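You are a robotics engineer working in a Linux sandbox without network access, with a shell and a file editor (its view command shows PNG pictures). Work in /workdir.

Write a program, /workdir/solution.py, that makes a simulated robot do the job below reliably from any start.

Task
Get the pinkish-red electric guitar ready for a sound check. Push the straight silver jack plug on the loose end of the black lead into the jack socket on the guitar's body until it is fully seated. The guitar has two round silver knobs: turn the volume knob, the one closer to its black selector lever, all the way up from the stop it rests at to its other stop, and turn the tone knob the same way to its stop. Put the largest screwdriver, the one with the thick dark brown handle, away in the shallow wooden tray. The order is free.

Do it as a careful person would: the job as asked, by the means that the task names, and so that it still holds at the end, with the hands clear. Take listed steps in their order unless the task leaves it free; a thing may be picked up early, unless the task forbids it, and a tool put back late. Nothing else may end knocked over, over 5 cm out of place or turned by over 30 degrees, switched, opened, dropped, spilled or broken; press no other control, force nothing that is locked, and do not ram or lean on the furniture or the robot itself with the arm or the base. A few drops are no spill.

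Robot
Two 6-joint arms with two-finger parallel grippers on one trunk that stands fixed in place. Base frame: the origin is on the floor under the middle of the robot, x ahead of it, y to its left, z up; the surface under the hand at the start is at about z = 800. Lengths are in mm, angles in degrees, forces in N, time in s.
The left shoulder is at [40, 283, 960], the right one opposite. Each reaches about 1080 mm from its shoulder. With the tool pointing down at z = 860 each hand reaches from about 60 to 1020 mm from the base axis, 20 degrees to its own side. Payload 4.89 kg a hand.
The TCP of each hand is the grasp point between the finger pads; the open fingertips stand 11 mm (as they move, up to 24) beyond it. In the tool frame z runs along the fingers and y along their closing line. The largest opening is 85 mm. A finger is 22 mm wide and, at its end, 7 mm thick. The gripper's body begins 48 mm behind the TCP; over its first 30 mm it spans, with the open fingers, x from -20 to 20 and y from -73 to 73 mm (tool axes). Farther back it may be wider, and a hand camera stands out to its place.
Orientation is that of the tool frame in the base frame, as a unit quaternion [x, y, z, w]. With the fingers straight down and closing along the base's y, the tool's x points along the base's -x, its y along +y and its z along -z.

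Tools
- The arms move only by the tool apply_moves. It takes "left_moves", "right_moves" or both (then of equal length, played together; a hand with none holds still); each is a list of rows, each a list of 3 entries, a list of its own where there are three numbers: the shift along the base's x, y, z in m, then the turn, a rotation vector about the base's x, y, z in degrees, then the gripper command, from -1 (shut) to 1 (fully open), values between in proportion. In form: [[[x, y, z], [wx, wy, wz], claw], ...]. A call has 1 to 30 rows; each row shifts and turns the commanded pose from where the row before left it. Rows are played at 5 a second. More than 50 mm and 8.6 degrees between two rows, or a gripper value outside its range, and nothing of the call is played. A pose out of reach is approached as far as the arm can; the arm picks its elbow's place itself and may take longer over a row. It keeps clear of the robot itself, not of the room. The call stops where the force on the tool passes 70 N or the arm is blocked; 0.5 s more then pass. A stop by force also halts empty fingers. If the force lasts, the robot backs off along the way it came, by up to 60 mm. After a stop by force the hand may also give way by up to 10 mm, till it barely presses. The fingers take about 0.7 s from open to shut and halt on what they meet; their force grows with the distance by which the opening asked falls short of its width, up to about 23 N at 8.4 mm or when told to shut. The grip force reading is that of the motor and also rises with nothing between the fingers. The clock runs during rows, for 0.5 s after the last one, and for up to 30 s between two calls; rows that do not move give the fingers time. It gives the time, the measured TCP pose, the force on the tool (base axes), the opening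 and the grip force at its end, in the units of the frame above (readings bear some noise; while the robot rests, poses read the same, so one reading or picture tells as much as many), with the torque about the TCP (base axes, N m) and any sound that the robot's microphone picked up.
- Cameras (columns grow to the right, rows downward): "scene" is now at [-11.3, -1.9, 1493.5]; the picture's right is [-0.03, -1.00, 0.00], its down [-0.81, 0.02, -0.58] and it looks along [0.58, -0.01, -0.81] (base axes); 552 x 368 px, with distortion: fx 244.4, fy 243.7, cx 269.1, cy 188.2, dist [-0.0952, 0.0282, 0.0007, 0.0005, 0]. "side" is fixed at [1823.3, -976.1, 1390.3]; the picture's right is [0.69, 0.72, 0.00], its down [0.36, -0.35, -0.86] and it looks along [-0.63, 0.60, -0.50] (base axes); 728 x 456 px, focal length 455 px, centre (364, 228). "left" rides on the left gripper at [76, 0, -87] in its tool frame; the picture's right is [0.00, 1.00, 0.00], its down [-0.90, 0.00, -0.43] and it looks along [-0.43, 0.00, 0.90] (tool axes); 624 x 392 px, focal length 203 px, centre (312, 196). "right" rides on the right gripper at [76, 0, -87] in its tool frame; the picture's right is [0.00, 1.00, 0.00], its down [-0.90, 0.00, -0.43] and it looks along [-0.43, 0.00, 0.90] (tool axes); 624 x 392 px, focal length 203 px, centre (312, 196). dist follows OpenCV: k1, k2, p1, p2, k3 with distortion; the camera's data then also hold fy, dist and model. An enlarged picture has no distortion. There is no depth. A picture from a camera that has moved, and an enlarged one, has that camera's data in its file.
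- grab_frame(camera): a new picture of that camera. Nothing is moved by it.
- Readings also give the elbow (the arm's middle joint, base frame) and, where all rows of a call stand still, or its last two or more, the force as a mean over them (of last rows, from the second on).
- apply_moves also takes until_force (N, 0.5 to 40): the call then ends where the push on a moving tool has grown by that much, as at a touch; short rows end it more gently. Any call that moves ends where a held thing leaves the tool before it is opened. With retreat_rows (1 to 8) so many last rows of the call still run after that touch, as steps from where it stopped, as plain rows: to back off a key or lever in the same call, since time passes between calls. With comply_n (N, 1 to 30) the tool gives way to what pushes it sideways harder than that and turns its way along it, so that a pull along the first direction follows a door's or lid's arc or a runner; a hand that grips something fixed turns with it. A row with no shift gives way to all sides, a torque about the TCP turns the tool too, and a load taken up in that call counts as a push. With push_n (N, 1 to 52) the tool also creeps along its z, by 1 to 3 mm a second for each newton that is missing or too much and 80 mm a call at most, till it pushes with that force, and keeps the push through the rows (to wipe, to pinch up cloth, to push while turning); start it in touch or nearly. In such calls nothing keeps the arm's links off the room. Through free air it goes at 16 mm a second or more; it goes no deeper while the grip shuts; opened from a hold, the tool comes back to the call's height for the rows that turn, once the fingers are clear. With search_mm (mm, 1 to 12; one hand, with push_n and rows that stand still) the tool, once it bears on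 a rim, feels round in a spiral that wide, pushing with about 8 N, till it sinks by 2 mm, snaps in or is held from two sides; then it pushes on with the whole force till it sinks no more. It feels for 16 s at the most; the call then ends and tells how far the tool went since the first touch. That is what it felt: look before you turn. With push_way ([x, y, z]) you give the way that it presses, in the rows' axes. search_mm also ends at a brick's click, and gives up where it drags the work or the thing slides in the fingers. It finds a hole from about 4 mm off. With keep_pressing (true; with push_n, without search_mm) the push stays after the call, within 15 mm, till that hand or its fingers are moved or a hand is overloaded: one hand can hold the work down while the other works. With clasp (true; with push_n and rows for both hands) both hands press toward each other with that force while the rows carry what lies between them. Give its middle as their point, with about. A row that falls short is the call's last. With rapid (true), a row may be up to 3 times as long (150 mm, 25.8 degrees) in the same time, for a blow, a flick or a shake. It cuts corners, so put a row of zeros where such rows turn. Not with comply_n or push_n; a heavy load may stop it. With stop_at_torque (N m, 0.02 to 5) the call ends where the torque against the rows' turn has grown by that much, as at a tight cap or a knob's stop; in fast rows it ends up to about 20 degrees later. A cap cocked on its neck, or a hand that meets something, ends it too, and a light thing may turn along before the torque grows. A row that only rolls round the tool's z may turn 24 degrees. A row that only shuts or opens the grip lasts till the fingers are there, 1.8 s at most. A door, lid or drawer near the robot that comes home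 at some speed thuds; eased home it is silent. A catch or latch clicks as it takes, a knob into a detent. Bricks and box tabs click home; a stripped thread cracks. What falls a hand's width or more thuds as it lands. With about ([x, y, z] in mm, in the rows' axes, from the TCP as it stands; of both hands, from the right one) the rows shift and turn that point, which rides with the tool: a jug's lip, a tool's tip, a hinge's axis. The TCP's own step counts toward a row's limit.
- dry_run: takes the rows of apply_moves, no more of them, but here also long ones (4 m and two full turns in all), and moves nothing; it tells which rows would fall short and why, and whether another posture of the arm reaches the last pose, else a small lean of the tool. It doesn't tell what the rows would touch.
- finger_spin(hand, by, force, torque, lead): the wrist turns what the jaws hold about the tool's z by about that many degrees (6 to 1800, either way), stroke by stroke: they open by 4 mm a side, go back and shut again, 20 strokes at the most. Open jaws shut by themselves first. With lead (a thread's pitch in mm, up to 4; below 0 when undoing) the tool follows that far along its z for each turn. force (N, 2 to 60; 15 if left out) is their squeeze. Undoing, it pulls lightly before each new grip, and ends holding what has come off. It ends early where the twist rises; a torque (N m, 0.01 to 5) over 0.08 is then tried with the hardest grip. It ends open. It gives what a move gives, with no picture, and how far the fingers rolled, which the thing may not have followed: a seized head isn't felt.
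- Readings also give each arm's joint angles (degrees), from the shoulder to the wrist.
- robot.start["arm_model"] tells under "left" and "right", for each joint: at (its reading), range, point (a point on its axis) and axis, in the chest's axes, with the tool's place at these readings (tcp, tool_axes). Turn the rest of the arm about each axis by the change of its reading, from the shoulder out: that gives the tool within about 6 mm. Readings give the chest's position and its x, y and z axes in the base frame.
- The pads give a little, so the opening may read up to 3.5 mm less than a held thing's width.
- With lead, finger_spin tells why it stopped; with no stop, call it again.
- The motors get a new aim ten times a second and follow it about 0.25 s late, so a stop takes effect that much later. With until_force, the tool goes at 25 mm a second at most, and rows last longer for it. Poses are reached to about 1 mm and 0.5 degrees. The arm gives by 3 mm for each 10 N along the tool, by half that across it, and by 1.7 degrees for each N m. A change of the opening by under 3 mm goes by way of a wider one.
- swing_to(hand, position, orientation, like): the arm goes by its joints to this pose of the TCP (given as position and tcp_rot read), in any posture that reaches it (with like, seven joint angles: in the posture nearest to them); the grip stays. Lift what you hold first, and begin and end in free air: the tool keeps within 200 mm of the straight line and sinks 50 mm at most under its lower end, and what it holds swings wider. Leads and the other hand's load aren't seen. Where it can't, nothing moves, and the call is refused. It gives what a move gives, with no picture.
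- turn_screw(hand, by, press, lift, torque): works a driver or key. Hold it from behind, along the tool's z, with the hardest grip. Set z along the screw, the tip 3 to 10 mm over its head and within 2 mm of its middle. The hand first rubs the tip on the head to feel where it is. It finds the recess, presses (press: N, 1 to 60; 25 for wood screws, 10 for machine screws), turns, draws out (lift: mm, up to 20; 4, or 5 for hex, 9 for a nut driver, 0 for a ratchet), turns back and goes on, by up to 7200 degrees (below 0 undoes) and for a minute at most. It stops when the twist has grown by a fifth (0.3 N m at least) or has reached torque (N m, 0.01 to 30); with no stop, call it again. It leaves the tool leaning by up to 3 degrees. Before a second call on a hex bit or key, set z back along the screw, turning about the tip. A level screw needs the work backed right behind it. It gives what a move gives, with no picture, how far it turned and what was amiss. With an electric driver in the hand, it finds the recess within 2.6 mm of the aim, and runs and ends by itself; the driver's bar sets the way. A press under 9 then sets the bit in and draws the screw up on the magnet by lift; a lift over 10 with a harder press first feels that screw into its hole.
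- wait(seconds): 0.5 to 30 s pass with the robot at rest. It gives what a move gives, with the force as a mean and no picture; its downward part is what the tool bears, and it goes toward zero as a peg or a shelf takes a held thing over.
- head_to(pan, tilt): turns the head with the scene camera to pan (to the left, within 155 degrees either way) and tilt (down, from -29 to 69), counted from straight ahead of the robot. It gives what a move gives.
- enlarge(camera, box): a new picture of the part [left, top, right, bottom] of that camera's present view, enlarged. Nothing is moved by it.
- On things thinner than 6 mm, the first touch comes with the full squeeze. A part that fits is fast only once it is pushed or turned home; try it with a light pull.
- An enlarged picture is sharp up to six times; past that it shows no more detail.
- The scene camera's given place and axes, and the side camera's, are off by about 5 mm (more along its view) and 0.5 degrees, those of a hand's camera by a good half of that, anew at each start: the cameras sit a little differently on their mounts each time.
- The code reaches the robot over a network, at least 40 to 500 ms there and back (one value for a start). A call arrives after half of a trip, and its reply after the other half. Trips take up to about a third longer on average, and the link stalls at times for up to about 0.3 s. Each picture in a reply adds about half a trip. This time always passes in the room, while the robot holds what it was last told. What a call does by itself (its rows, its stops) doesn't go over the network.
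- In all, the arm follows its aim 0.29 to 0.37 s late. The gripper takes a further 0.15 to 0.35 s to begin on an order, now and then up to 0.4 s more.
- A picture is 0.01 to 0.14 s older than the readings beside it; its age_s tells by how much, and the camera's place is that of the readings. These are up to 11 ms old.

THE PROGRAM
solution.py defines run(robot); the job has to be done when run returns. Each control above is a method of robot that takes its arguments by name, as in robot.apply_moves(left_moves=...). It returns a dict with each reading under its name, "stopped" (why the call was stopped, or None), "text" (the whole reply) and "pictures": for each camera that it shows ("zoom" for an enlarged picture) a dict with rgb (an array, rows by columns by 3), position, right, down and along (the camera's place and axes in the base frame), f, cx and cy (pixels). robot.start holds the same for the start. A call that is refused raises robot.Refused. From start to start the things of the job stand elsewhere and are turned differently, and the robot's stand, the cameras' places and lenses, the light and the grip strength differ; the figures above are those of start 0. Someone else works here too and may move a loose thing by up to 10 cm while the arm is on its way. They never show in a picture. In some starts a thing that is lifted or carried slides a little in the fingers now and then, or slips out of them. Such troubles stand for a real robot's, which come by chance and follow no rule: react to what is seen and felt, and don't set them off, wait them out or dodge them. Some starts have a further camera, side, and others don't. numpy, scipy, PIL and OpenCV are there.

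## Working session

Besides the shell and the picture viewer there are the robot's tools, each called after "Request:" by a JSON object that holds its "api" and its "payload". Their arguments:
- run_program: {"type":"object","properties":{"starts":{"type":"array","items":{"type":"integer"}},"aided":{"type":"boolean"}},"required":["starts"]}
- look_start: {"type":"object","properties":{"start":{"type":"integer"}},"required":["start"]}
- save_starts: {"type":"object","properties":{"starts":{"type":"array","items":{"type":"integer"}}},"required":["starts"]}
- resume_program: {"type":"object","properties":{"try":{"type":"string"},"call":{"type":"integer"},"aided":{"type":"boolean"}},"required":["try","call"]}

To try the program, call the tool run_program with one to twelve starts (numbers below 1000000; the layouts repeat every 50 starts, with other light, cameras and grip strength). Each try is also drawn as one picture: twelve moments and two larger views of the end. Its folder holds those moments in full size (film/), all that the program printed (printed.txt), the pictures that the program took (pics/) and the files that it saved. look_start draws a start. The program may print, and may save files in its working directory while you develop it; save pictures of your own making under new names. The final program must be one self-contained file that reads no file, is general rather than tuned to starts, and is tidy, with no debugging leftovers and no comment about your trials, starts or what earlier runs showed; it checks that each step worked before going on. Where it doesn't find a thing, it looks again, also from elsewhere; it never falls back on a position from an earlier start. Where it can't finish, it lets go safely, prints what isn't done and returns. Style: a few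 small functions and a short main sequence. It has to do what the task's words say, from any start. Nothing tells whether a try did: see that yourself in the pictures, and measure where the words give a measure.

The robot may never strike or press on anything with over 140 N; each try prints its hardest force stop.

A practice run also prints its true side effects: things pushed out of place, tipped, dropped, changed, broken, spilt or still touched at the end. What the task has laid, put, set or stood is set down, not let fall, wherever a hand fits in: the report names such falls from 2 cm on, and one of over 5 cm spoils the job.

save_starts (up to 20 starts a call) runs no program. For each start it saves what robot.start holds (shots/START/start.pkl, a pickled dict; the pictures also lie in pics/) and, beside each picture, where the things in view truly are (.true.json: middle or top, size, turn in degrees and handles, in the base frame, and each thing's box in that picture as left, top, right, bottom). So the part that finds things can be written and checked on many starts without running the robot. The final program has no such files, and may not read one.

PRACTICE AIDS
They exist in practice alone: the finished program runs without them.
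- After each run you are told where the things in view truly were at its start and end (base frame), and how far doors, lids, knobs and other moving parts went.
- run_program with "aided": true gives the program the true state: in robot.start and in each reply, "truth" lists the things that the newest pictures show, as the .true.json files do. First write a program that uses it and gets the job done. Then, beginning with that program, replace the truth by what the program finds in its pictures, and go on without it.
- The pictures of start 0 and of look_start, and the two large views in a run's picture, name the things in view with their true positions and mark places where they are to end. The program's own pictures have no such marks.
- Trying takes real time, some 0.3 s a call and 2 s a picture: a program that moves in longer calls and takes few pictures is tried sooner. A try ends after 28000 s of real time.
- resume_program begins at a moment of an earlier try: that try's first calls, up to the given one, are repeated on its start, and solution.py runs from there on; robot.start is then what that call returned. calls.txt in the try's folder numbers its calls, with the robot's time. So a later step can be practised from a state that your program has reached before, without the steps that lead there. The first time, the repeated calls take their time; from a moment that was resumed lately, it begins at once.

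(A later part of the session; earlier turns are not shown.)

```bash
cd /workdir; cat dev/main.py; ls dev runs
```

```text
"""Sound check: screwdriver into the tray, both knobs to their stops, jack plug into the guitar.

Lengths are in mm, angles in degrees. A pose is [x, y, z, heading] in the base frame.
"""
from collections import namedtuple

import cv2
import numpy as np
from scipy.spatial.transform import Rotation

BENCH = 800.0
UP = np.array([0.0, 0.0, 1.0])


class Trouble(Exception):
    """A step did not work out."""


# ---------------------------------------------------------------- geometry

def nearest(angle, to, period=360):
    """The equivalent of an angle that lies nearest to another."""
    return to + (angle - to + period / 2) % period - period / 2


def attitude(yaw, pitch):
    """Fingers down and turned by yaw; pitch swings them towards the side of the hand's camera."""
    return Rotation.from_euler('ZY', [yaw, 180 + pitch], degrees=True)


def place(pose, points):
    """Base-frame places of a thing's own points, for one pose or an array of poses."""
    pose, (x, y, z) = np.float32(pose)[..., None, :], np.atleast_2d(np.float32(points)).T
    cos, sin = np.cos(np.radians(pose[..., 3])), np.sin(np.radians(pose[..., 3]))
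    return pose[..., :3] + np.stack([cos * x - sin * y, sin * x + cos * y, z + 0 * cos], -1)


def shifted(pose, point):
    """A pose moved to one of its own points."""
    return np.append(place(pose, point)[0], pose[3]).astype(float)


def grid(xs, ys, z=0):
    return [(x, y, z) for x in xs for y in ys]


def ring(centre, radius, count=12):
    turn = np.linspace(0, 2 * np.pi, count, endpoint=False)
    return list(np.add(centre, radius * np.stack([np.cos(turn), np.sin(turn), 0 * turn], -1)))


def tray_wall(z):
    return grid(np.linspace(-123, 123, 12), (-93, 93), z) + grid((-133, 133), np.linspace(-83, 83, 9), z)


# ---------------------------------------------------------------- what the things look like

# parts: (colour, weight, points) where a colour should (+) or should not (-) show.
# height: of the origin as the thing lies. core: the colour there. step, sweep: the search grid.
Shape = namedtuple('Shape', 'name height core step sweep parts')
Match = namedtuple('Match', 'score pose')
LIKELY, SURE = 0.4, 0.6

BUTT, MIDDLE, BLADE = (-70, 0, 0), (42, 0, 0), (155, 0, 0)
SCREWDRIVER = Shape('the large screwdriver', BENCH + 17, 'brown', 5, 360, [
    ('brown', 0.5, grid(range(-62, 44, 8), (-6, 0, 6))),
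    ('brown', 0.2, grid((-68, -66, 44, 46), (-4, 0, 4))),
    ('brown', -0.2, grid((-72, -70, 48, 50), (-4, 0, 4))),
    ('brown', -0.5, grid(range(-70, 80, 15), (-26, 26)) + grid((-90, 65, 80), (-12, 12))),
    ('silver', 0.3, grid((49, 53), (-6, 0, 6)) + grid(range(62, 130, 8), (-1, 1))),
    ('silver', -0.3, grid(range(64, 130, 8), (-4.5, 4.5)))])

TIP_LENGTH = 50
PLUG = Shape('the jack plug', BENCH + 6.5, 'silver', 3, 360, [
    ('silver', 0.3, grid(range(-15, 16, 6), (-3.5, 0, 3.5))),
    ('silver', 0.2, grid(range(21, 48, 3), (-1, 1))),
    ('black', 0.3, grid((-38, -34, -30, -26, -22), (-1.5, 1.5))),
    ('silver', 0.2, grid((-18.3, -17), (-3, 3)) + grid((46.5, 48), (-0.5, 0.5))),
    ('silver', -0.2, grid((-21, -19.7), (-3, 3)) + grid((49.5, 51), (-0.5, 0.5))),
    ('grey', -0.7, grid(range(-34, 20, 6), (-8, 8)) + grid(range(24, 62, 6), (-6, 6)) + grid((56, 62), (-2, 2)))])

# Socket, tone knob, volume knob and selector lever stand in a row, in that order.
TONE, VOLUME, SOCKET = (0, 0, 0), (32.2, 0, 0), (-28, -1.2, -11)
CONTROLS = Shape('the knobs and the socket', BENCH + 59, 'silver', 3, 360, [
    ('silver', 0.35, ring(TONE, 5) + ring(VOLUME, 5)),
    ('silver', -0.35, ring(TONE, 12) + ring(VOLUME, 12)),
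    ('light', 0.3, ring(TONE, 9, 24) + ring(VOLUME, 9, 24)),
    ('light', -0.3, ring(TONE, 10, 24) + ring(VOLUME, 10, 24)),
    ('silver', 0.3, ring(SOCKET, 3.9) + ring(SOCKET, 5.5)),
    ('silver', -0.3, ring(SOCKET, 2.6) + ring(SOCKET, 7.2)),
    ('pink', 0.15, grid(range(0, 70, 15), (-38, 38), -14))])

TRAY = Shape('the tray', BENCH, 'seen', 12, 180, [
    ('wood', 1.0, tray_wall(9) + tray_wall(22) + tray_wall(33)),
    ('wood', -0.5, tray_wall(-8) + tray_wall(48)),
    ('wood', -0.5, grid(range(-80, 81, 40), (-40, 0, 40), 4))])


# ---------------------------------------------------------------- pictures

def ramp(value, zero, one):
    return np.clip((value - zero) / (one - zero), 0, 1)


def colours(rgb):
    """Soft colour maps, judged against the bench cloth so that cast and exposure drop out."""
    log = np.log(cv2.GaussianBlur(rgb.astype(np.float32), (0, 0), 0.8) + 4)
    tint = np.dstack([log[..., 0] - log[..., 1], log[..., 1] - log[..., 2], log.mean(2)])
    cloth = (tint[..., 0] < 0.5) & (tint[..., 1] > 0.1) & (tint[..., 2] > 4.25)
    usual = np.median(tint[cloth], 0) if cloth.mean() > 0.03 else np.float32([0.18, 0.26, 5.0])
    red, yellow, light = np.moveaxis(tint - usual, 2, 0)
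    cool, bright = ramp(yellow, -0.06, -0.18), ramp(light, -0.8, -0.2)
    grey = cool * ramp(red, -0.02, -0.10)
    return {'grey': grey, 'silver': grey * bright, 'black': grey * (1 - bright), 'light': light,
            'pink': cool * ramp(red, 0.2, 0.3),
            'brown': cool * ramp(red, -0.09, -0.02) * ramp(red, 0.32, 0.22) * ramp(light, -0.1, -0.35),
            'wood': ramp(red, 0.04, 0.12) * ramp(yellow, -0.08, 0) * ramp(light, -0.1, -0.4),
            'cloth': ramp(np.hypot(red, yellow), 0.12, 0.06)}


class View:
    """A picture in which shapes are sought. Given a hand's opening, its own fingers are masked."""

    def __init__(self, picture, opening=None):
        self.picture = picture
        rows, columns = np.indices(picture['rgb'].shape[:2])
        seen = np.ones(rows.shape, bool)
        if opening is not None:
            across, down = abs(columns - picture['cx']) / picture['f'], (rows - picture['cy']) / picture['f'] - 0.11
            gap = 0.0037 * opening
            seen = (down < 0) | (across > gap + 0.2 + 1.5 * down) | ((across < gap) & (down < 0.6))
        self.maps = {name: np.float32(values * seen) for name, values in colours(picture['rgb']).items()}
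        self.maps['seen'] = np.float32(seen)

    def pixels(self, points):
        picture = self.picture
        axes = np.float32([picture['right'], picture['down'], picture['along']])
        x, y, depth = np.moveaxis(np.float32(points - picture['position']) @ axes.T, -1, 0)
        scale = picture['f'] / np.maximum(depth, 1)
        return np.float32([picture['cx'] + scale * x, picture['cy'] + scale * y])

    def mean(self, colour, points):
        """Mean of a colour over each row of points; thinned where most of the row is hidden."""
        means = [np.zeros(0)]
        for first in range(0, len(points), 20000):
            columns, rows = self.pixels(points[first:first + 20000])
            value, seen = (cv2.remap(self.maps[name], columns, rows, cv2.INTER_LINEAR) for name in (colour, 'seen'))
            means.append(value.mean(1) / np.maximum(seen.mean(1), 0.5))
        return np.concatenate(means)

    def score(self, shape, poses):
        return sum(weight * self.mean(colour, place(poses, points)) for colour, weight, points in shape.parts)

    def refine(self, shape, pose):
        """Shrink a cloud of poses onto the best match. Its size tells only whether a thing lies well above the bench."""
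        random = np.random.default_rng(0)
        eye = np.append(self.picture['position'], 0)
        cloud = (pose + random.standard_normal((300, 4)) * [shape.step, shape.step, 0, 5]
                 + random.standard_normal((300, 1)) * 0.06 * (pose - eye) * [1, 1, 1, 0])
        for _ in range(20):
            best = cloud[np.argsort(-self.score(shape, cloud))[:40]]
            pose = best.mean(0)
            cloud = pose + 0.2 * random.standard_normal((300, 40)) @ (best - pose)
        score, sight = self.score(shape, [pose])[0], (pose - eye) * [1, 1, 1, 0]
        if pose[2] - shape.height < 0.1 * -sight[2]:
            pose = pose + sight * (shape.height - pose[2]) / sight[2]
        return Match(score, pose)

    def search(self, shape, centre, reach):
        """The best few distinct matches within reach of centre, best first."""
        offsets = np.arange(-reach, reach + 1, shape.step)
        spots = np.add(grid(offsets, offsets), centre[:3])
        spots = spots[self.mean(shape.core, spots[:, None]) > 0.4]
        poses = np.concatenate([np.c_[spots, np.full(len(spots), turn)] for turn in range(0, shape.sweep, 10)])
        scores = np.concatenate([self.score(shape, some) for some in np.array_split(poses, 36)])
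        matches = []
        while len(poses) and len(matches) < 4:
            pose = poses[np.argmax(scores)]
            matches.append(self.refine(shape, pose))
            apart = np.hypot(*(poses - pose)[:, :2].T) > 8 * shape.step
            scores, poses = scores[apart], poses[apart]
        return sorted(matches, key=lambda match: -match.score)

    def find(self, shape, near, reach=120):
        """The pose of a thing that is expected near a place."""
        matches = self.search(shape, near, reach)
        if not matches or matches[0].score < SURE:
            raise Trouble(f'{shape.name} is not where it was expected')
        return matches[0].pose

    def pointer(self, knob):
        """The direction of the dark line on a knob's dome."""
        spokes = np.stack([ring(knob[:3] + UP, radius, 180) for radius in (5, 6, 7)], 1)
        light = self.mean('light', spokes)
        return 2.0 * np.argmax(np.minimum(np.roll(light, 8), np.roll(light, -8)) - light)


def head_view(robot, point):
    """Turn the head to a point on the bench and enlarge what lies within some 300 mm of it."""
    eye = robot.start['pictures']['scene']
    sight = np.subtract(point[:3], eye['position'])
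    robot.head_to(pan=np.degrees(np.arctan2(sight[1], sight[0])),
                  tilt=min(69, np.degrees(np.arctan2(-sight[2], np.hypot(*sight[:2])))))
    half = eye['f'] * np.array([330, 220]) / np.linalg.norm(sight)
    centre = np.array([eye['cx'], eye['cy']])
    box = np.round([*(centre - half), *(centre + half)]).tolist()
    return View(robot.enlarge(camera='scene', box=box)['pictures']['zoom'])


# ---------------------------------------------------------------- the arms

class Hand:
    """One arm with its gripper and camera."""
    OPEN, CLEAR, REACH, WRIST = 85, BENCH + 150, 860, 170

    def __init__(self, robot, side):
        self.robot, self.side, self.reply = robot, side, robot.start
        self.sign = 1 if side == 'left' else -1
        self.base = np.array([60, 420 * self.sign])
        self.opening = self.OPEN
        self.way_back = []

    def read(self, name):
        return self.reply[f'{self.side}_{name}']

    def position(self):
        return np.array(self.read('position'), float)

    def angles(self):
        """Yaw, counted on as the wrist does, and pitch."""
        axes, joints = Rotation.from_quat(self.read('tcp_rot')).as_matrix(), self.read('joint angles')
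        yaw, pitch = np.degrees([np.arctan2(-axes[0, 1], axes[1, 1]), np.arctan2(axes[2, 0], -axes[2, 2])])
        return nearest(yaw, (joints[6] - joints[0]) * self.sign), pitch

    def distance(self, pose):
        return np.linalg.norm(pose[:2] - self.base)

    def yaw_for(self, pose, turn=0, period=360, offset=0):
        """The yaw for a pose's heading plus turn that keeps the wrist nearest to offset from its middle."""
        x, y = pose[:2] - self.base
        middle = np.degrees(np.arctan2(y, x) + self.sign * np.arcsin(133 / max(np.hypot(x, y), 133)))
        return np.clip(nearest(pose[3] + turn, middle + offset, period), middle - self.WRIST, middle + self.WRIST)

    def play(self, steps, **options):
        """Play (shift, turn) steps; gives the reason if they were cut short."""
        rows = [[np.divide(shift, 1000).tolist(), list(turn), self.opening / 42.5 - 1] for shift, turn in steps]
        for first in range(0, len(rows), 30):
            self.reply = self.robot.apply_moves(**{f'{self.side}_moves': rows[first:first + 30]}, **options)
            if self.reply['stopped']:
                break
        return self.reply['stopped']

    def steer(self, goal, yaw=None, pitch=None, step=35, **options):
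        """Head straight for a pose; gives the reason if it stopped on the way."""
        start = self.angles()
        end = [now if wanted is None else wanted for now, wanted in zip(start, (yaw, pitch))]
        shift = goal[:3] - self.position()
        count = int(max(np.linalg.norm(shift) / step, np.linalg.norm(np.subtract(end, start)) / 7)) + 1
        turns = [attitude(*angles) for angles in np.linspace(start, end, count + 1)]
        turns[0] = Rotation.from_quat(self.read('tcp_rot'))
        return self.play([(shift / count, (after * before.inv()).as_rotvec(degrees=True))
                          for before, after in zip(turns, turns[1:])], **options)

    def move(self, goal, yaw=None, pitch=None, step=35, within=6.0):
        """Go to a pose through free air, correcting until it is reached within a tolerance."""
        for _ in range(6):
            if self.steer(goal, yaw, pitch, step):
                raise Trouble(self.reply['stopped'])
            miss = np.linalg.norm(goal[:3] - self.position())
            if miss < within:
                return
        if miss > 6:
            raise Trouble(f'the {self.side} hand cannot reach {np.round(goal[:3])}')

    def rise(self, z, step=20):
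        if self.position()[2] < z - 5:
            self.move(np.append(self.position()[:2], z), step=step)

    def travel(self, goal, yaw, pitch=0):
        """Go to a pose, over the top of whatever lies on the bench."""
        if np.linalg.norm(goal[:2] - self.position()[:2]) > 40:
            self.rise(self.CLEAR)
            self.move(np.append(goal[:2], max(goal[2], self.CLEAR)), yaw, pitch)
        self.move(goal, yaw, pitch)

    def lower(self, z, force, step=4):
        """Go down to a height, or until something bears with that force; true if it did."""
        return bool(self.steer(np.append(self.position()[:2], z), step=step, until_force=force))

    def grip(self, opening):
        """Open or shut the fingers; gives the width at which they came to rest."""
        self.opening = opening
        self.play([((0, 0, 0), (0, 0, 0))])
        return self.read('gripper_width')

    def holds(self):
        return self.opening == 0 and self.read('gripper_width') > 5

    def look(self, zoom=False):
        if zoom:
            picture = self.robot.enlarge(camera=self.side, box=[202, 127, 422, 265])['pictures']['zoom']
        else:
            picture = self.robot.grab_frame(camera=self.side)['pictures'][self.side]
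        return View(picture, self.read('gripper_width'))

    def park(self):
        """Let go, after taking a held thing back to where it was picked up, and get out of the way."""
        if self.holds() and self.way_back:
            self.rise(self.way_back[-1][0][2])
            for position, yaw, pitch in self.way_back[::-1]:
                self.move(position, yaw, pitch, step=20)
            self.lower(BENCH, 4)
        if self.opening < self.read('gripper_width') + 3 < self.OPEN:
            self.grip(self.read('gripper_width') + 10)
        self.way_back = []
        self.rise(self.CLEAR)
        self.opening = self.OPEN
        spot = np.array([450, 600 * self.sign, BENCH + 300])
        if np.linalg.norm(spot - self.position()) > 10:
            self.travel(spot, 0)


# ---------------------------------------------------------------- finding things

def survey(robot, hands):
    """Head views of the bench, with both arms out of the way, each with its centre."""
    for hand in hands:
        hand.park()
    return [(centre, head_view(robot, centre)) for centre in grid((480, 850), (-400, 0, 400), BENCH)]


def sightings(views, hands, shape):
    """Likely poses of a thing: as the head saw them, then as the hands see them from above."""
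    matches = [match for (x, y, _), view in views for match in view.search(shape, (x, y, shape.height), 260)]
    for match in sorted(matches, key=lambda match: -match.score)[:4]:
        if match.score > LIKELY:
            yield match.pose
    for hand in hands:
        for x, y, _ in grid((480, 680, 850), (150 * hand.sign, 480 * hand.sign)):
            hand.travel(np.array([x, y, BENCH + 280]), 0)
            for match in hand.look().search(shape, (x, y, shape.height), 240)[:1]:
                if match.score > SURE:
                    yield match.pose
        hand.park()


def home_in(hand, shape, pose, turn=0, heights=(160, 80)):
    """Measure a thing with the hand's camera, from ever closer above it."""
    hand.opening = hand.OPEN
    for height in heights:
        hand.travel(pose[:3] + height * UP, hand.yaw_for(pose, turn, shape.sweep))
        pose = hand.look().find(shape, pose)
    return pose


def find(views, hands, shape, **options):
    """The hand nearest to a thing, standing above it, and the thing's pose."""
    for guess in sightings(views, hands, shape):
        hand = min(hands, key=lambda each: each.distance(guess))
        if hand.distance(guess) > hand.REACH + 60:
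            continue
        for other in hands:
            if other is not hand:
                other.park()
        try:
            return hand, home_in(hand, shape, guess, **options)
        except Trouble:
            continue
    raise Trouble(f'{shape.name} cannot be found')


def still_there(hand, shape, pose):
    """A last look from between the open fingers."""
    if np.linalg.norm(hand.look().find(shape, pose, 12)[:2] - pose[:2]) > 12:
        raise Trouble(f'{shape.name} has been moved')


# ---------------------------------------------------------------- the screwdriver

CARRY = BENCH + 100


def pick_screwdriver(hand, pose):
    yaw = hand.yaw_for(pose)
    hand.opening = 47
    hand.move(pose[:3] + 50 * UP, yaw, 0, within=1.5)
    still_there(hand, SCREWDRIVER, pose)
    if hand.lower(BENCH + 28, 4, step=5):
        hand.move(hand.position() + 2 * UP)
    hand.way_back = [(hand.position() + 72 * UP, yaw, 0)]
    if not 28 < hand.grip(0) < 38:
        hand.way_back = []
        raise Trouble('the fingers did not close on the handle')
    hand.move(*hand.way_back[0], step=15)


def carry(hand, pose):
    """Take the held screwdriver to above a pose."""
    goal = np.append(pose[:2], max(CARRY, hand.position()[2] - 30))
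    hand.move(goal, hand.yaw_for(pose), 0, step=25, within=2)
    if not hand.holds():
        raise Trouble('the screwdriver has slipped out')


def set_down(hand):
    hand.lower(BENCH + 15, 4, step=5)
    if not hand.holds() or hand.position()[2] > BENCH + 50:
        raise Trouble('the screwdriver did not come to lie flat')
    hand.grip(47)
    hand.rise(BENCH + 200)


def clearing(view, hand, heading):
    """A pose for the screwdriver on bare cloth that both hands reach."""
    wish = np.array([500, 100 * hand.sign, BENCH, heading])
    changes = np.array([(x, y, 0, turn) for x, y, _ in grid(range(-100, 101, 20), range(-140, 141, 20))
                        for turn in range(-90, 91, 15)])
    bare = view.mean('cloth', place(wish + changes, grid(range(-110, 196, 15), range(-60, 61, 15))))
    return wish + changes[np.argmax(bare - 1e-4 * np.linalg.norm(changes, axis=1))]


def berth(hand, tray):
    """Where the screwdriver lies in the middle of the tray, its blade away from the arm."""
    return shifted(np.append(tray[:3], hand.yaw_for(tray, period=180)), np.negative(MIDDLE))


def lies_in(screwdriver, tray):
    ends = place(screwdriver, [BUTT, BLADE]) - tray[:3]
    return np.all(np.abs(place([0, 0, 0, -tray[3]], ends))[:, :2] < [131, 91])


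def stow_screwdriver(robot, hands):
    views = survey(robot, hands)
    tray = next(sightings(views, hands, TRAY), None)
    if tray is None:
        raise Trouble('the tray cannot be found')
    hand, screwdriver = find(views, hands, SCREWDRIVER)
    pick_screwdriver(hand, screwdriver)
    if np.linalg.norm((screwdriver - tray)[:2]) > 250 or hand.distance(tray) > hand.REACH:
        stop = clearing(views[1][1], hand, screwdriver[3])
        carry(hand, stop)
        hand.way_back = [(hand.position(), *hand.angles())]
        if hand.distance(tray) > hand.REACH:
            set_down(hand)
            hand.park()
            hand = min(hands, key=lambda each: each.distance(tray))
            pick_screwdriver(hand, home_in(hand, SCREWDRIVER, stop + [0, 0, 17, 0]))
    for _ in range(2):
        carry(hand, berth(hand, tray))
        tray = hand.look().find(TRAY, tray)
    carry(hand, berth(hand, tray))
    set_down(hand)
    view = hand.look()
    if not lies_in(view.find(SCREWDRIVER, berth(hand, tray) + [0, 0, 21, 0]), view.find(TRAY, tray)):
        raise Trouble('the screwdriver does not lie within the tray')


# ---------------------------------------------------------------- the knobs

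def controls_view(hand, controls, yaw):
    hand.opening = hand.OPEN
    hand.move(controls[:3] + 80 * UP, yaw, 0)
    view = hand.look(zoom=True)
    return view, view.find(CONTROLS, controls, 30)


def measure_controls(views, hands):
    """The mean of two opposite views is free of the error in the camera's mounting."""
    hand, controls = find(views, hands, CONTROLS, heights=(160,))
    first, second = (controls_view(hand, controls, hand.yaw_for(controls, 0, 180, offset))[1] for offset in (-90, 90))
    second[3] = nearest(second[3], first[3])
    return hand, (first + second) / 2


def read_pointer(hand, controls, knob, yaw):
    view, seen = controls_view(hand, controls, yaw)
    if np.linalg.norm((seen - controls)[:2]) > 7:
        raise Trouble('the guitar has been moved')
    return view.pointer(shifted(seen, knob))


def stroke(hand, centre, yaw, turn):
    """Turn a knob, held lightly so that the pads slide once it is at its stop."""
    hand.opening = 27
    hand.move(centre[:3] + 35 * UP, yaw, 0, within=0.7)
    if hand.lower(centre[2] + 17, 4, step=3):
        raise Trouble('the fingers did not get round the knob')
    hand.move(centre[:3] + 17 * UP, yaw, 0, within=0.7)
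    if not 17 < hand.grip(14) < 21:
        raise Trouble('the fingers did not close on the knob')
    hand.steer(centre[:3] + 17 * UP, yaw + turn, 0)
    hand.grip(24)
    hand.rise(centre[2] + 45)


def turn_to_stop(hand, controls, knob, way):
    """Turn a knob (way -1 is clockwise) until its pointer no longer follows; gives how far it went."""
    yaw = hand.yaw_for(controls, 0, 180, -85 * way)
    pointer, total, turn = read_pointer(hand, controls, knob, yaw), 0, 160
    for _ in range(8):
        stroke(hand, shifted(controls, knob), yaw, way * turn)
        before, pointer = pointer, read_pointer(hand, controls, knob, yaw)
        went = nearest(way * (pointer - before), 80)
        total += went
        if abs(went) < 7:
            return total
        if went < turn - 8:
            turn = 30
    raise Trouble('a knob does not come to a stop')


def turn_knobs(robot, hands):
    hand, controls = measure_controls(survey(robot, hands), hands)
    for knob in (VOLUME, TONE):
        turn_to_stop(hand, controls, knob, -1)


# ---------------------------------------------------------------- the plug

PITCH = 45
PINCH = np.array([-6.4, 0, 19.4])   # where the plug's barrel sits between the fingers, in the tool frame


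def pinch_at(point, yaw, pitch):
    return point[:3] - attitude(yaw, pitch).apply(PINCH)


def pick_plug(hand, plug):
    """Pinch the barrel at a slant, so that the opposite slant stands the plug upright."""
    yaw = hand.yaw_for(plug, 180)
    grasp = pinch_at(plug, yaw, PITCH)
    hand.opening = 34
    hand.move(grasp + 60 * UP, yaw, PITCH)
    hand.move(grasp + 22 * UP, yaw, PITCH, within=1)
    still_there(hand, PLUG, plug)
    hand.lower(BENCH + 15, 3)
    grasp[2] = hand.position()[2] + 1
    hand.move(grasp, yaw, PITCH)
    if not 11.5 < hand.grip(0) < 14.5:
        raise Trouble('the fingers did not close on the barrel')
    hand.way_back = [(grasp + 60 * UP, yaw, PITCH), (grasp + 190 * UP, yaw, 0)]
    for position, yaw, pitch in hand.way_back:
        hand.move(position, yaw, pitch, step=18)


def enter_socket(hand, socket, yaw):
    above = pinch_at(socket + (TIP_LENGTH + 8) * np.append(UP, 0), yaw, -PITCH)
    hand.move(above + 100 * UP, yaw, -PITCH, step=20)
    hand.move(above, yaw, -PITCH, step=20, within=0.6)
    hand.play([((0, 0, 0), (0, 0, 0))] * 5, push_n=10, search_mm=5, push_way=[0, 0, -1])


def seat_plug(hand, socket, yaw):
    hand.way_back = []
    hand.grip(21)
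    boot = place(np.append(socket[:3], yaw), (-9.2, 0, 76))[0]
    hand.move(boot, yaw, -PITCH, step=10, within=1)
    hand.grip(0)
    hand.lower(socket[2] + 38, 26, step=3)
    hand.grip(25)
    hand.move(hand.position() - attitude(yaw, -PITCH).apply([0, 0, 60]))


def plug_in(robot, hands):
    views = survey(robot, hands)
    hand, plug = find(views, hands, PLUG, turn=180, heights=(160,))
    _, controls = measure_controls(views, [hand])
    socket = shifted(controls, SOCKET)
    yaw = hand.yaw_for(socket, 30)
    pick_plug(hand, home_in(hand, PLUG, plug, turn=180))
    enter_socket(hand, socket, yaw)
    seat_plug(hand, socket, yaw)


# ---------------------------------------------------------------- the job

def attempt(step, robot, hands):
    """Try a step until it has worked; each try begins by letting go and looking afresh."""
    for _ in range(6):
        try:
            step(robot, hands)
            return True
        except (Trouble, robot.Refused) as trouble:
            print(f'{step.__name__}: {trouble}')
    return False


def run(robot):
    hands = [Hand(robot, 'right'), Hand(robot, 'left')]
    for step in (stow_screwdriver, turn_knobs, plug_in):
        print(step.__name__, 'done' if attempt(step, robot, hands) else 'NOT DONE')
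    for hand in hands:
        hand.park()
dev:
aided1.py
base.py
build.sh
colors.py
ds.py
harness.py
m.png
m2.png
main.py
mont.py
o4.txt
pm.py
sc0.png
sc12.png
sc16.png
sc4.png
sc8.png
slides.py
t1.py
t2.py
t3.py
t4.py
t5.py
t6.py
t7.py
tri.py
truths.py
vis.py
x1.py

runs:
003_start0
004_start0
005_start0
006_start0
007_start0
008_start0
009_start1
009_start2
009_start3
009_start4
009_start5
009_start6
009_start7
009_start8
010_start10
010_start11
010_start12
010_start13
010_start14
010_start15
010_start16
010_start17
010_start18
010_start19
010_start3
010_start9
011_start3
012_start3
013_start3
```

```bash
cd /workdir; cat dev/harness.py; cat dev/build.sh; cat dev/x1.py; cat dev/t7.py; cat dev/pm.py
```

```text
# ======== development harness
import builtins, pickle, time, traceback, inspect
_LOG = open('log.txt', 'w')
def log(*a): builtins.print(*a, file=_LOG, flush=True)
def print(*a): log('PRINT', *a); builtins.print(*[str(x)[:160] for x in a])
STATE = {}
def _brief():
    s = ''
    for k, v in (('straight jack plug', 'plug'), ('large screwdriver', 'sd'), ('parts tray', 'tray')):
        if k in STATE and 'centre' in STATE[k]: t = STATE[k]; s += f" {v}:{[int(c) for c in t['centre']]}/{t['yaw']:.0f}/{t['tilt']}"
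    for k in ('volume', 'tone'):
        if f'guitar {k} knob' in STATE: s += f" {k[0]}{STATE[f'guitar {k} knob']['now']:.0f}"
    return s.replace(', ', ',')
class Spy:
    def __init__(s, robot):
        s.r = robot; s.Refused = robot.Refused; s.start = robot.start; s.n = 0; s.last = ''; s.upd(robot.start)
    def upd(s, r):
        for t in r.get('truth', []): STATE[t['name']] = t
    def __getattr__(s, name):
        def call(**kw):
            r = getattr(s.r, name)(**kw); s.n += 1; s.upd(r)
            who = [f.function for f in inspect.stack(0)[1:] if f.function not in ('call', 'play', 'steer', '<genexpr>', '<listcomp>')][:2]
            if name == 'apply_moves':
                h = 'left' if 'left_moves' in kw else 'right'; b = _brief()
                extra = [l[:90] for l in r['text'].split('\n') if not l.startswith(('left', 'right', 'clock', 'chest', 'head'))]
                log(s.n, h[0], '<'.join(who), f"t{r['clock']:.0f}", str(r[h + '_position']).replace(' ', ''), 'F' + str(r[h + '_contact_force']).replace(' ', ''), f"Mz{r[h + '_torque'][2]}", f"w{r[h + '_gripper_width']}/{r[h + '_finger_force']}", b if b != s.last else '', *extra)
                s.last = b
            for k, p in r.get('pictures', {}).items():
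                if SAVE: pickle.dump((p, dict(STATE)), open(f'd{s.n:03d}_{who[1] if who[0] == "look" else who[0]}.pkl', 'wb'))
            return r
        return call
SAVE = True
_search = View.search
def _s(self, shape, centre, reach):
    t = time.time(); m = _search(self, shape, centre, reach)
    if m and (m[0].score > 0.4 or reach < 200): log('   search', shape.name[4:12], reach, ' '.join(f'{x.score:.2f}{np.round(x.pose, 1).tolist()}'.replace(' ', '') for x in m[:2]), f'{time.time() - t:.1f}s')
    return m
View.search = _s
_pointer = View.pointer
def _p(self, knob):
    a = _pointer(self, knob); log('   pointer', a); return a
View.pointer = _p
_run = run
def run(robot):
    try: _run(Spy(robot))
    except Exception: log(traceback.format_exc()); raise
#!/bin/sh
# usage: build.sh [extra.py]  (dev build) ; build.sh final
cd /workdir
if [ "$1" = final ]; then cp dev/main.py solution.py; else cat dev/main.py $1 dev/harness.py > solution.py; fi
python3 -m py_compile solution.py

def run(robot):
    hand = Hand(robot, 'right'); hand.opening = 0
    above = np.array([676.8, 29.7, 912.4])
    grasp = np.array([621.5,-299.2,825.2])
    def regrip():
        hand.way_back = [(grasp + 60 * UP, 0, PITCH), (grasp + 190 * UP, 0, 0), (above + 100 * UP, 0, -PITCH)]
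        hand.rise(above[2] + 100)
        for position, yaw, pitch in hand.way_back[::-1]: hand.move(position, yaw, pitch, step=25)
        hand.lower(BENCH, 4); hand.grip(34); hand.rise(880); hand.look()
        t = STATE['straight jack plug']; p = shifted([*t['centre'], t['yaw'] - 90], (-7, 0, 0)); p[2] = 806.5
        pick_plug(hand, p); hand.move(above + 100 * UP, 0, -PITCH, step=25)
        return t['centre'], t['yaw']
    for mode, dx, dy in [(m,*d) for m in 'cs' for d in [(1,2),(1,-2),(1,3),(4,0),(-1.5,0),(-3.5,0)]]:
        g = above + [dx, dy, 0]
        hand.move(g, 0, -45, step=20, within=0.9); p0 = hand.position(); l0 = STATE['straight jack plug']['tilt']
        if mode == 'c': st = hand.steer(g - 26 * UP, 0, -45, step=1.5, until_force=6, comply_n=1.5)
        else: st = hand.play([((0, 0, 0), (0, 0, 0))] * 5, push_n=9, search_mm=3, push_way=[0, 0, -1])
        t = STATE['straight jack plug']
        s = f"{mode} {np.round(p0 - above, 1)} lean{l0} -> {np.round(hand.position() - above, 1)} {np.round(hand.angles(),1)} {t['centre'][2]} lean{t['tilt']} {(st or '')[28:70]}"
        hand.move(np.append(hand.position()[:2], above[2]), step=8)
        builtins.print(s, regrip())
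import sys; sys.path.insert(0,'dev')
from ds import load
from main import *
R=[]
for n,p,S in load('ctlz'):
    v=View(p,85); t=S['guitar tone knob']['centre']; c=v.find(CONTROLS,np.r_[t[:2],859,0],15)
    R.append([[v.pointer(shifted(c,k)+[0,0,dz,0]) for dz in(0,1,2,3)] for k in(VOLUME,TONE)]+[[*(c[:2]-t[:2]),nearest(c[3],0),0]])
R=np.array(R)
for k in (0,1): print('knob',k,'view0',R[0::2,k].mean(0).round(1),R[0::2,k].std(0).round(1),'view1',R[1::2,k].mean(0).round(1),R[1::2,k].std(0).round(1))
M=(R[0::2,2]+R[1::2,2])/2; print(M.mean(0).round(2),M.std(0).round(2)); print('half diff',((R[0::2,2]-R[1::2,2])/2).mean(0).round(2))
# nut on its own
NUT=Shape('nut',848,'seen',1,10,[('silver',1,ring((0,0,0),3.9)+ring((0,0,0),5.5)),('silver',-1,ring((0,0,0),2.6)+ring((0,0,0),7.2))])
D=[]
for n,p,S in load('ctlz'):
    v=View(p,85); t=S['guitar tone knob']['centre']; c=v.find(CONTROLS,np.r_[t[:2],859,0],15); s=shifted(c,SOCKET)
    D.append([*(v.refine(NUT,s).pose[:2]-t[:2]),*(s[:2]-t[:2])])
D=np.array(D); M=(D[0::2]+D[1::2])/2; print('nut own / from model',M.mean(0).round(2),M.std(0).round(2), ((D[0::2]-D[1::2])/2).mean(0).round(2))
import sys,pickle,cv2,numpy as np
out=sys.argv[1]; cols=int(sys.argv[2]); sc=float(sys.argv[3]); ims=[]
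for f in sys.argv[4:]:
    o=pickle.load(open(f,'rb')); p=o[0] if isinstance(o,tuple) else o
    im=cv2.resize(p['rgb'][...,::-1],None,fx=sc,fy=sc,interpolation=cv2.INTER_AREA if sc<1 else cv2.INTER_CUBIC).copy()
    cv2.putText(im,'/'.join(f.split('/')[-2:])[4:-4],(3,12),0,0.4,(0,255,255),1); ims.append(im)
H=max(i.shape[0] for i in ims); W=max(i.shape[1] for i in ims)
rows=(len(ims)+cols-1)//cols; M=np.zeros((rows*H,cols*W,3),np.uint8)
for k,i in enumerate(ims): M[k//cols*H:k//cols*H+i.shape[0],k%cols*W:k%cols*W+i.shape[1]]=i
cv2.imwrite(out,M)
```

View /workdir/start0/pics/000_scene.png

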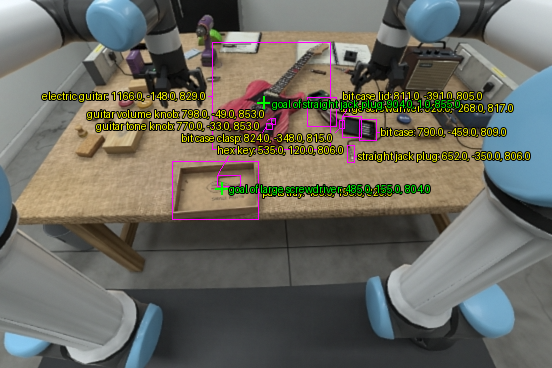

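```bash
cd /workdir; ls runs/011_start3 | head -80; grep -v search runs/011_start3/log.txt | tail -45 | cut -c1-220; cat runs/013_start3/printed.txt | cut -c1-250
```

```text
calls.txt
d006_head_view.pkl
d008_head_view.pkl
d010_head_view.pkl
d012_head_view.pkl
d014_head_view.pkl
d016_head_view.pkl
d019_home_in.pkl
d021_home_in.pkl
d023_still_there.pkl
d036_home_in.pkl
d038_home_in.pkl
d040_still_there.pkl
d046_stow_screwdriver.pkl
d048_stow_screwdriver.pkl
d053_stow_screwdriver.pkl
d058_head_view.pkl
d060_head_view.pkl
d062_head_view.pkl
d064_head_view.pkl
d066_head_view.pkl
d068_head_view.pkl
d071_home_in.pkl
d073_controls_view.pkl
d075_controls_view.pkl
d077_controls_view.pkl
d087_controls_view.pkl
d097_controls_view.pkl
d110_controls_view.pkl
d112_controls_view.pkl
d126_controls_view.pkl
d142_controls_view.pkl
d147_head_view.pkl
d149_head_view.pkl
d151_head_view.pkl
d153_head_view.pkl
d155_head_view.pkl
d157_head_view.pkl
d160_home_in.pkl
d163_home_in.pkl
d165_controls_view.pkl
d167_controls_view.pkl
d171_home_in.pkl
d173_home_in.pkl
d177_still_there.pkl
film
film.png
log.txt
pics
printed.txt
solution.py
135 l move<stroke t249 [720.9,15.5,875.7] F[0.9,-0.5,0.3] Mz-0.02 w27.3/0.0 
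136 l move<stroke t250 [720.8,15.5,875.9] F[-0.7,-0.9,0.4] Mz0.0 w27.3/0.1 
137 l grip<stroke t252 [721.0,16.4,875.6] F[1.7,1.1,0.7] Mz-0.01 w18.6/17.4 
138 l stroke<turn_to_stop t253 [719.9,16.6,875.6] F[1.9,2.7,-0.1] Mz0.18 w18.6/18.0 
139 l grip<stroke t254 [719.5,15.6,876.7] F[0.4,0.0,0.3] Mz0.01 w23.4/0.1 
140 l move<rise t256 [719.7,15.4,903.6] F[-0.7,-0.3,0.6] Mz-0.03 w23.4/0.1 
141 l move<controls_view t257 [720.9,15.8,938.8] F[0.5,-1.3,0.5] Mz-0.02 w84.9/0.1 
   pointer 120.0
PRINT turn_knobs done
143 l move<rise t259 [720.9,16.1,949.7] F[0.4,0.1,-0.3] Mz-0.01 w84.9/0.0 
144 l move<travel t264 [449.1,599.3,1100.7] F[0.6,-0.9,-0.4] Mz0.01 w84.9/0.1  plug:[602,-300,806]/-90/90 sd:[455,372,821]/-4/13 tray:[455,378,820]/88/0 v300 t300
145 l move<travel t265 [450.5,599.8,1099.0] F[-0.7,-0.1,0.4] Mz0.03 w84.9/0.0 
158 r move<travel t288 [622.7,-311.4,965.9] F[0.6,-0.4,1.0] Mz-0.04 w85.0/0.1  plug:[602,-300,806]/-90/90 sd:[455,372,821]/-4/13 v300 t300
159 r move<travel t290 [623.9,-306.6,966.8] F[0.2,-0.4,-0.6] Mz0.02 w85.0/0.1 
161 r move<travel t308 [731.1,13.8,1018.5] F[0.0,-0.6,-0.4] Mz0.02 w85.0/0.2  plug:[602,-300,806]/-90/90 sd:[455,372,821]/-4/13 tray:[455,378,820]/88/0 v300 t300
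162 r move<travel t309 [731.0,11.9,1019.8] F[-0.2,0.3,-0.3] Mz0.01 w85.0/0.2 
164 r move<controls_view t312 [719.0,17.6,938.1] F[-0.6,0.1,-0.2] Mz0.03 w85.0/0.0 
166 r move<controls_view t318 [719.8,17.8,939.0] F[-0.4,-0.5,0.2] Mz-0.01 w85.0/0.1 
168 r move<rise t320 [719.3,18.0,949.4] F[-0.8,0.4,-0.4] Mz0.0 w85.0/0.1 
169 r move<travel t325 [608.8,-298.2,967.1] F[-0.1,0.9,0.7] Mz0.04 w85.0/0.1  plug:[602,-300,806]/-90/90 sd:[455,372,821]/-4/13 v300 t300
170 r move<travel t326 [608.5,-299.3,966.9] F[-0.4,-0.3,0.4] Mz-0.02 w85.0/0.0 
172 r move<travel t328 [613.1,-300.2,886.0] F[0.3,-0.8,-0.5] Mz0.0 w85.0/0.0 
174 r move<pick_plug t331 [619.5,-298.5,884.7] F[1.3,-0.2,-0.4] Mz0.01 w33.4/0.0 
175 r move<pick_plug t332 [620.6,-301.1,847.2] F[0.5,-0.2,0.4] Mz0.02 w33.4/0.0 
176 r move<pick_plug t333 [620.5,-298.9,846.3] F[0.1,0.2,1.0] Mz0.01 w33.4/0.0 
178 r lower<pick_plug t335 [619.9,-298.8,824.1] F[1.0,0.0,0.2] Mz0.02 w33.9/0.2  stopped in row 8 (right hand): the force on the tool changed by as much as was asked; the 
179 r move<pick_plug t336 [621.4,-299.2,825.4] F[0.0,-0.4,0.6] Mz-0.02 w33.9/0.1 
180 r grip<pick_plug t338 [621.5,-299.2,825.2] F[-1.4,-0.4,0.1] Mz0.02 w12.8/29.8  plug:[602,-299,807]/-91/90 sd:[455,372,821]/-4/13 v300 t300
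181 r move<pick_plug t339 [620.2,-298.6,884.2] F[-0.1,0.6,0.0] Mz0.01 w12.8/29.7  plug:[600,-298,865]/-92/90 sd:[455,372,821]/-4/13 v300 t300
182 r move<pick_plug t341 [620.5,-300.7,1016.8] F[0.6,-0.7,-0.2] Mz0.04 w12.8/30.0  plug:[620,-301,990]/-87/47 sd:[455,372,821]/-4/13 v300 t300
183 r move<enter_socket t345 [675.7,28.9,1015.4] F[-0.2,-0.8,-0.2] Mz0.01 w12.8/29.9  plug:[694,29,996]/-84/2 sd:[455,372,821]/-4/13 tray:[455,378,820]/88/0 v300 t300
184 r move<enter_socket t347 [676.1,30.6,915.4] F[1.1,-0.1,-0.4] Mz-0.02 w12.8/30.2  plug:[695,31,896]/-84/2 sd:[455,372,821]/-4/13 tray:[455,378,820]/88/0 v300 t300
185 r move<enter_socket t348 [676.9,29.9,914.5] F[-0.6,0.4,-0.5] Mz0.0 w12.8/30.0  plug:[695,30,895]/-84/2 sd:[455,372,821]/-4/13 tray:[455,378,820]/88/0 v300 t300
186 r move<enter_socket t349 [676.8,29.7,915.4] F[-0.5,-0.3,-0.3] Mz0.03 w12.8/30.2  plug:[695,30,896]/-84/2 sd:[455,372,821]/-4/13 tray:[455,378,820]/88/0 v300 t300
187 r enter_socket<plug_in t353 [677.4,30.0,888.0] F[-0.1,-0.6,0.7] Mz-0.03 w12.8/29.7  plug:[696,30,869]/-81/2 sd:[455,372,821]/-4/13 tray:[455,378,820]/88/0 v300 t300 the right tool went since the first touch: [0.3, 0.
188 r grip<seat_plug t355 [677.4,29.9,888.0] F[0.2,-0.2,0.2] Mz-0.03 w21.5/0.0  plug:[695,29,869]/-80/1 sd:[455,372,821]/-4/13 tray:[455,378,820]/88/0 v300 t300
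189 r move<seat_plug t356 [684.5,29.9,923.8] F[-0.2,-0.4,-0.5] Mz-0.01 w21.5/0.0 
190 r grip<seat_plug t358 [684.6,29.9,923.8] F[-0.1,0.5,0.9] Mz-0.02 w9.2/29.4  plug:[695,30,869]/-80/1 sd:[455,372,821]/-4/13 tray:[455,378,820]/88/0 v300 t300
191 r lower<seat_plug t361 [684.3,30.5,903.5] F[-2.4,0.1,-0.5] Mz-0.02 w10.1/30.2  plug:[696,30,856]/-80/4 sd:[455,372,821]/-4/13 tray:[455,378,820]/88/0 v300 t300 heard: snap stopped in row 13 (right hand): the force on
192 r grip<seat_plug t362 [685.5,31.0,903.5] F[0.0,0.2,-0.7] Mz-0.02 w24.8/0.1  plug:[695,29,856]/-80/1 sd:[455,372,821]/-4/13 tray:[455,378,820]/88/0 v300 t300
193 r move<seat_plug t363 [642.0,29.9,946.4] F[-0.9,-0.2,0.0] Mz-0.02 w24.8/0.1 
PRINT plug_in done
194 r grip<park t365 [642.3,30.0,946.1] F[0.1,0.5,-0.9] Mz0.01 w34.8/0.1 
195 r move<travel t369 [451.4,-600.3,1101.0] F[-0.1,0.5,0.2] Mz0.01 w85.0/0.0 
196 r move<travel t370 [450.2,-599.8,1098.5] F[0.8,0.1,0.4] Mz-0.01 w85.0/0.1 
c [0.8 1.7 0.6] lean2 -> [  0.4   1.1 -11.1] [ -0.3 -45. ] 882.0 lean2 d): the force on the tool changed by as mu ([601.0, -288.0, 806.0], -111.0)
c [ 0.9 -1.9  0.7] lean4 -> [  1.   -1.6 -21.8] [  0.2 -45.1] 874.0 lean2 d): the force on the tool changed by as mu ([592.0, -286.0, 806.0], -109.0)
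c [ 0.8  3.1 -0.3] lean4 -> [  0.5   2.7 -10.3] [ -0.2 -44.8] 886.0 lean4 d): the force on the tool changed by as mu ([596.0, -286.0, 806.0], -110.0)
c [ 3.8 -0.3  0.1] lean4 -> [  3.8  -0.8 -23.8] [  0.2 -45. ] 873.0 lean6 d): the force on the tool changed by as mu ([596.0, -288.0, 806.0], -110.0)
c [-0.9  0.3  0.5] lean1 -> [ -1.2  -0.3 -21.7] [ -0.3 -45.2] 875.0 lean0 d): the force on the tool changed by as mu ([598.0, -288.0, 806.0], -111.0)
Traceback (most recent call last):
  File "solution.py", line 662, in run
    try: _run(Spy(robot))
         ~~~~^^^^^^^^^^^^
  File "solution.py", line 615, in run
    builtins.print(s, regrip())
                      ~~~~~~^^
  File "solution.py", line 605, in regrip
    pick_plug(hand, p); hand.move(above + 100 * UP, 0, -PITCH, step=25)
    ~~~~~~~~~^^^^^^^^^
  File "solution.py", line 543, in pick_plug
    hand.move(position, yaw, pitch, step=18)
    ~~~~~~~~~^^^^^^^^^^^^^^^^^^^^^^^^^^^^^^^
  File "solution.py", line 268, in move
    raise Trouble(self.reply['stopped'])
<run_path>.Trouble: stopped in row 3 (right hand): the held thing left the tool; the commanded pose is now the measured one
```

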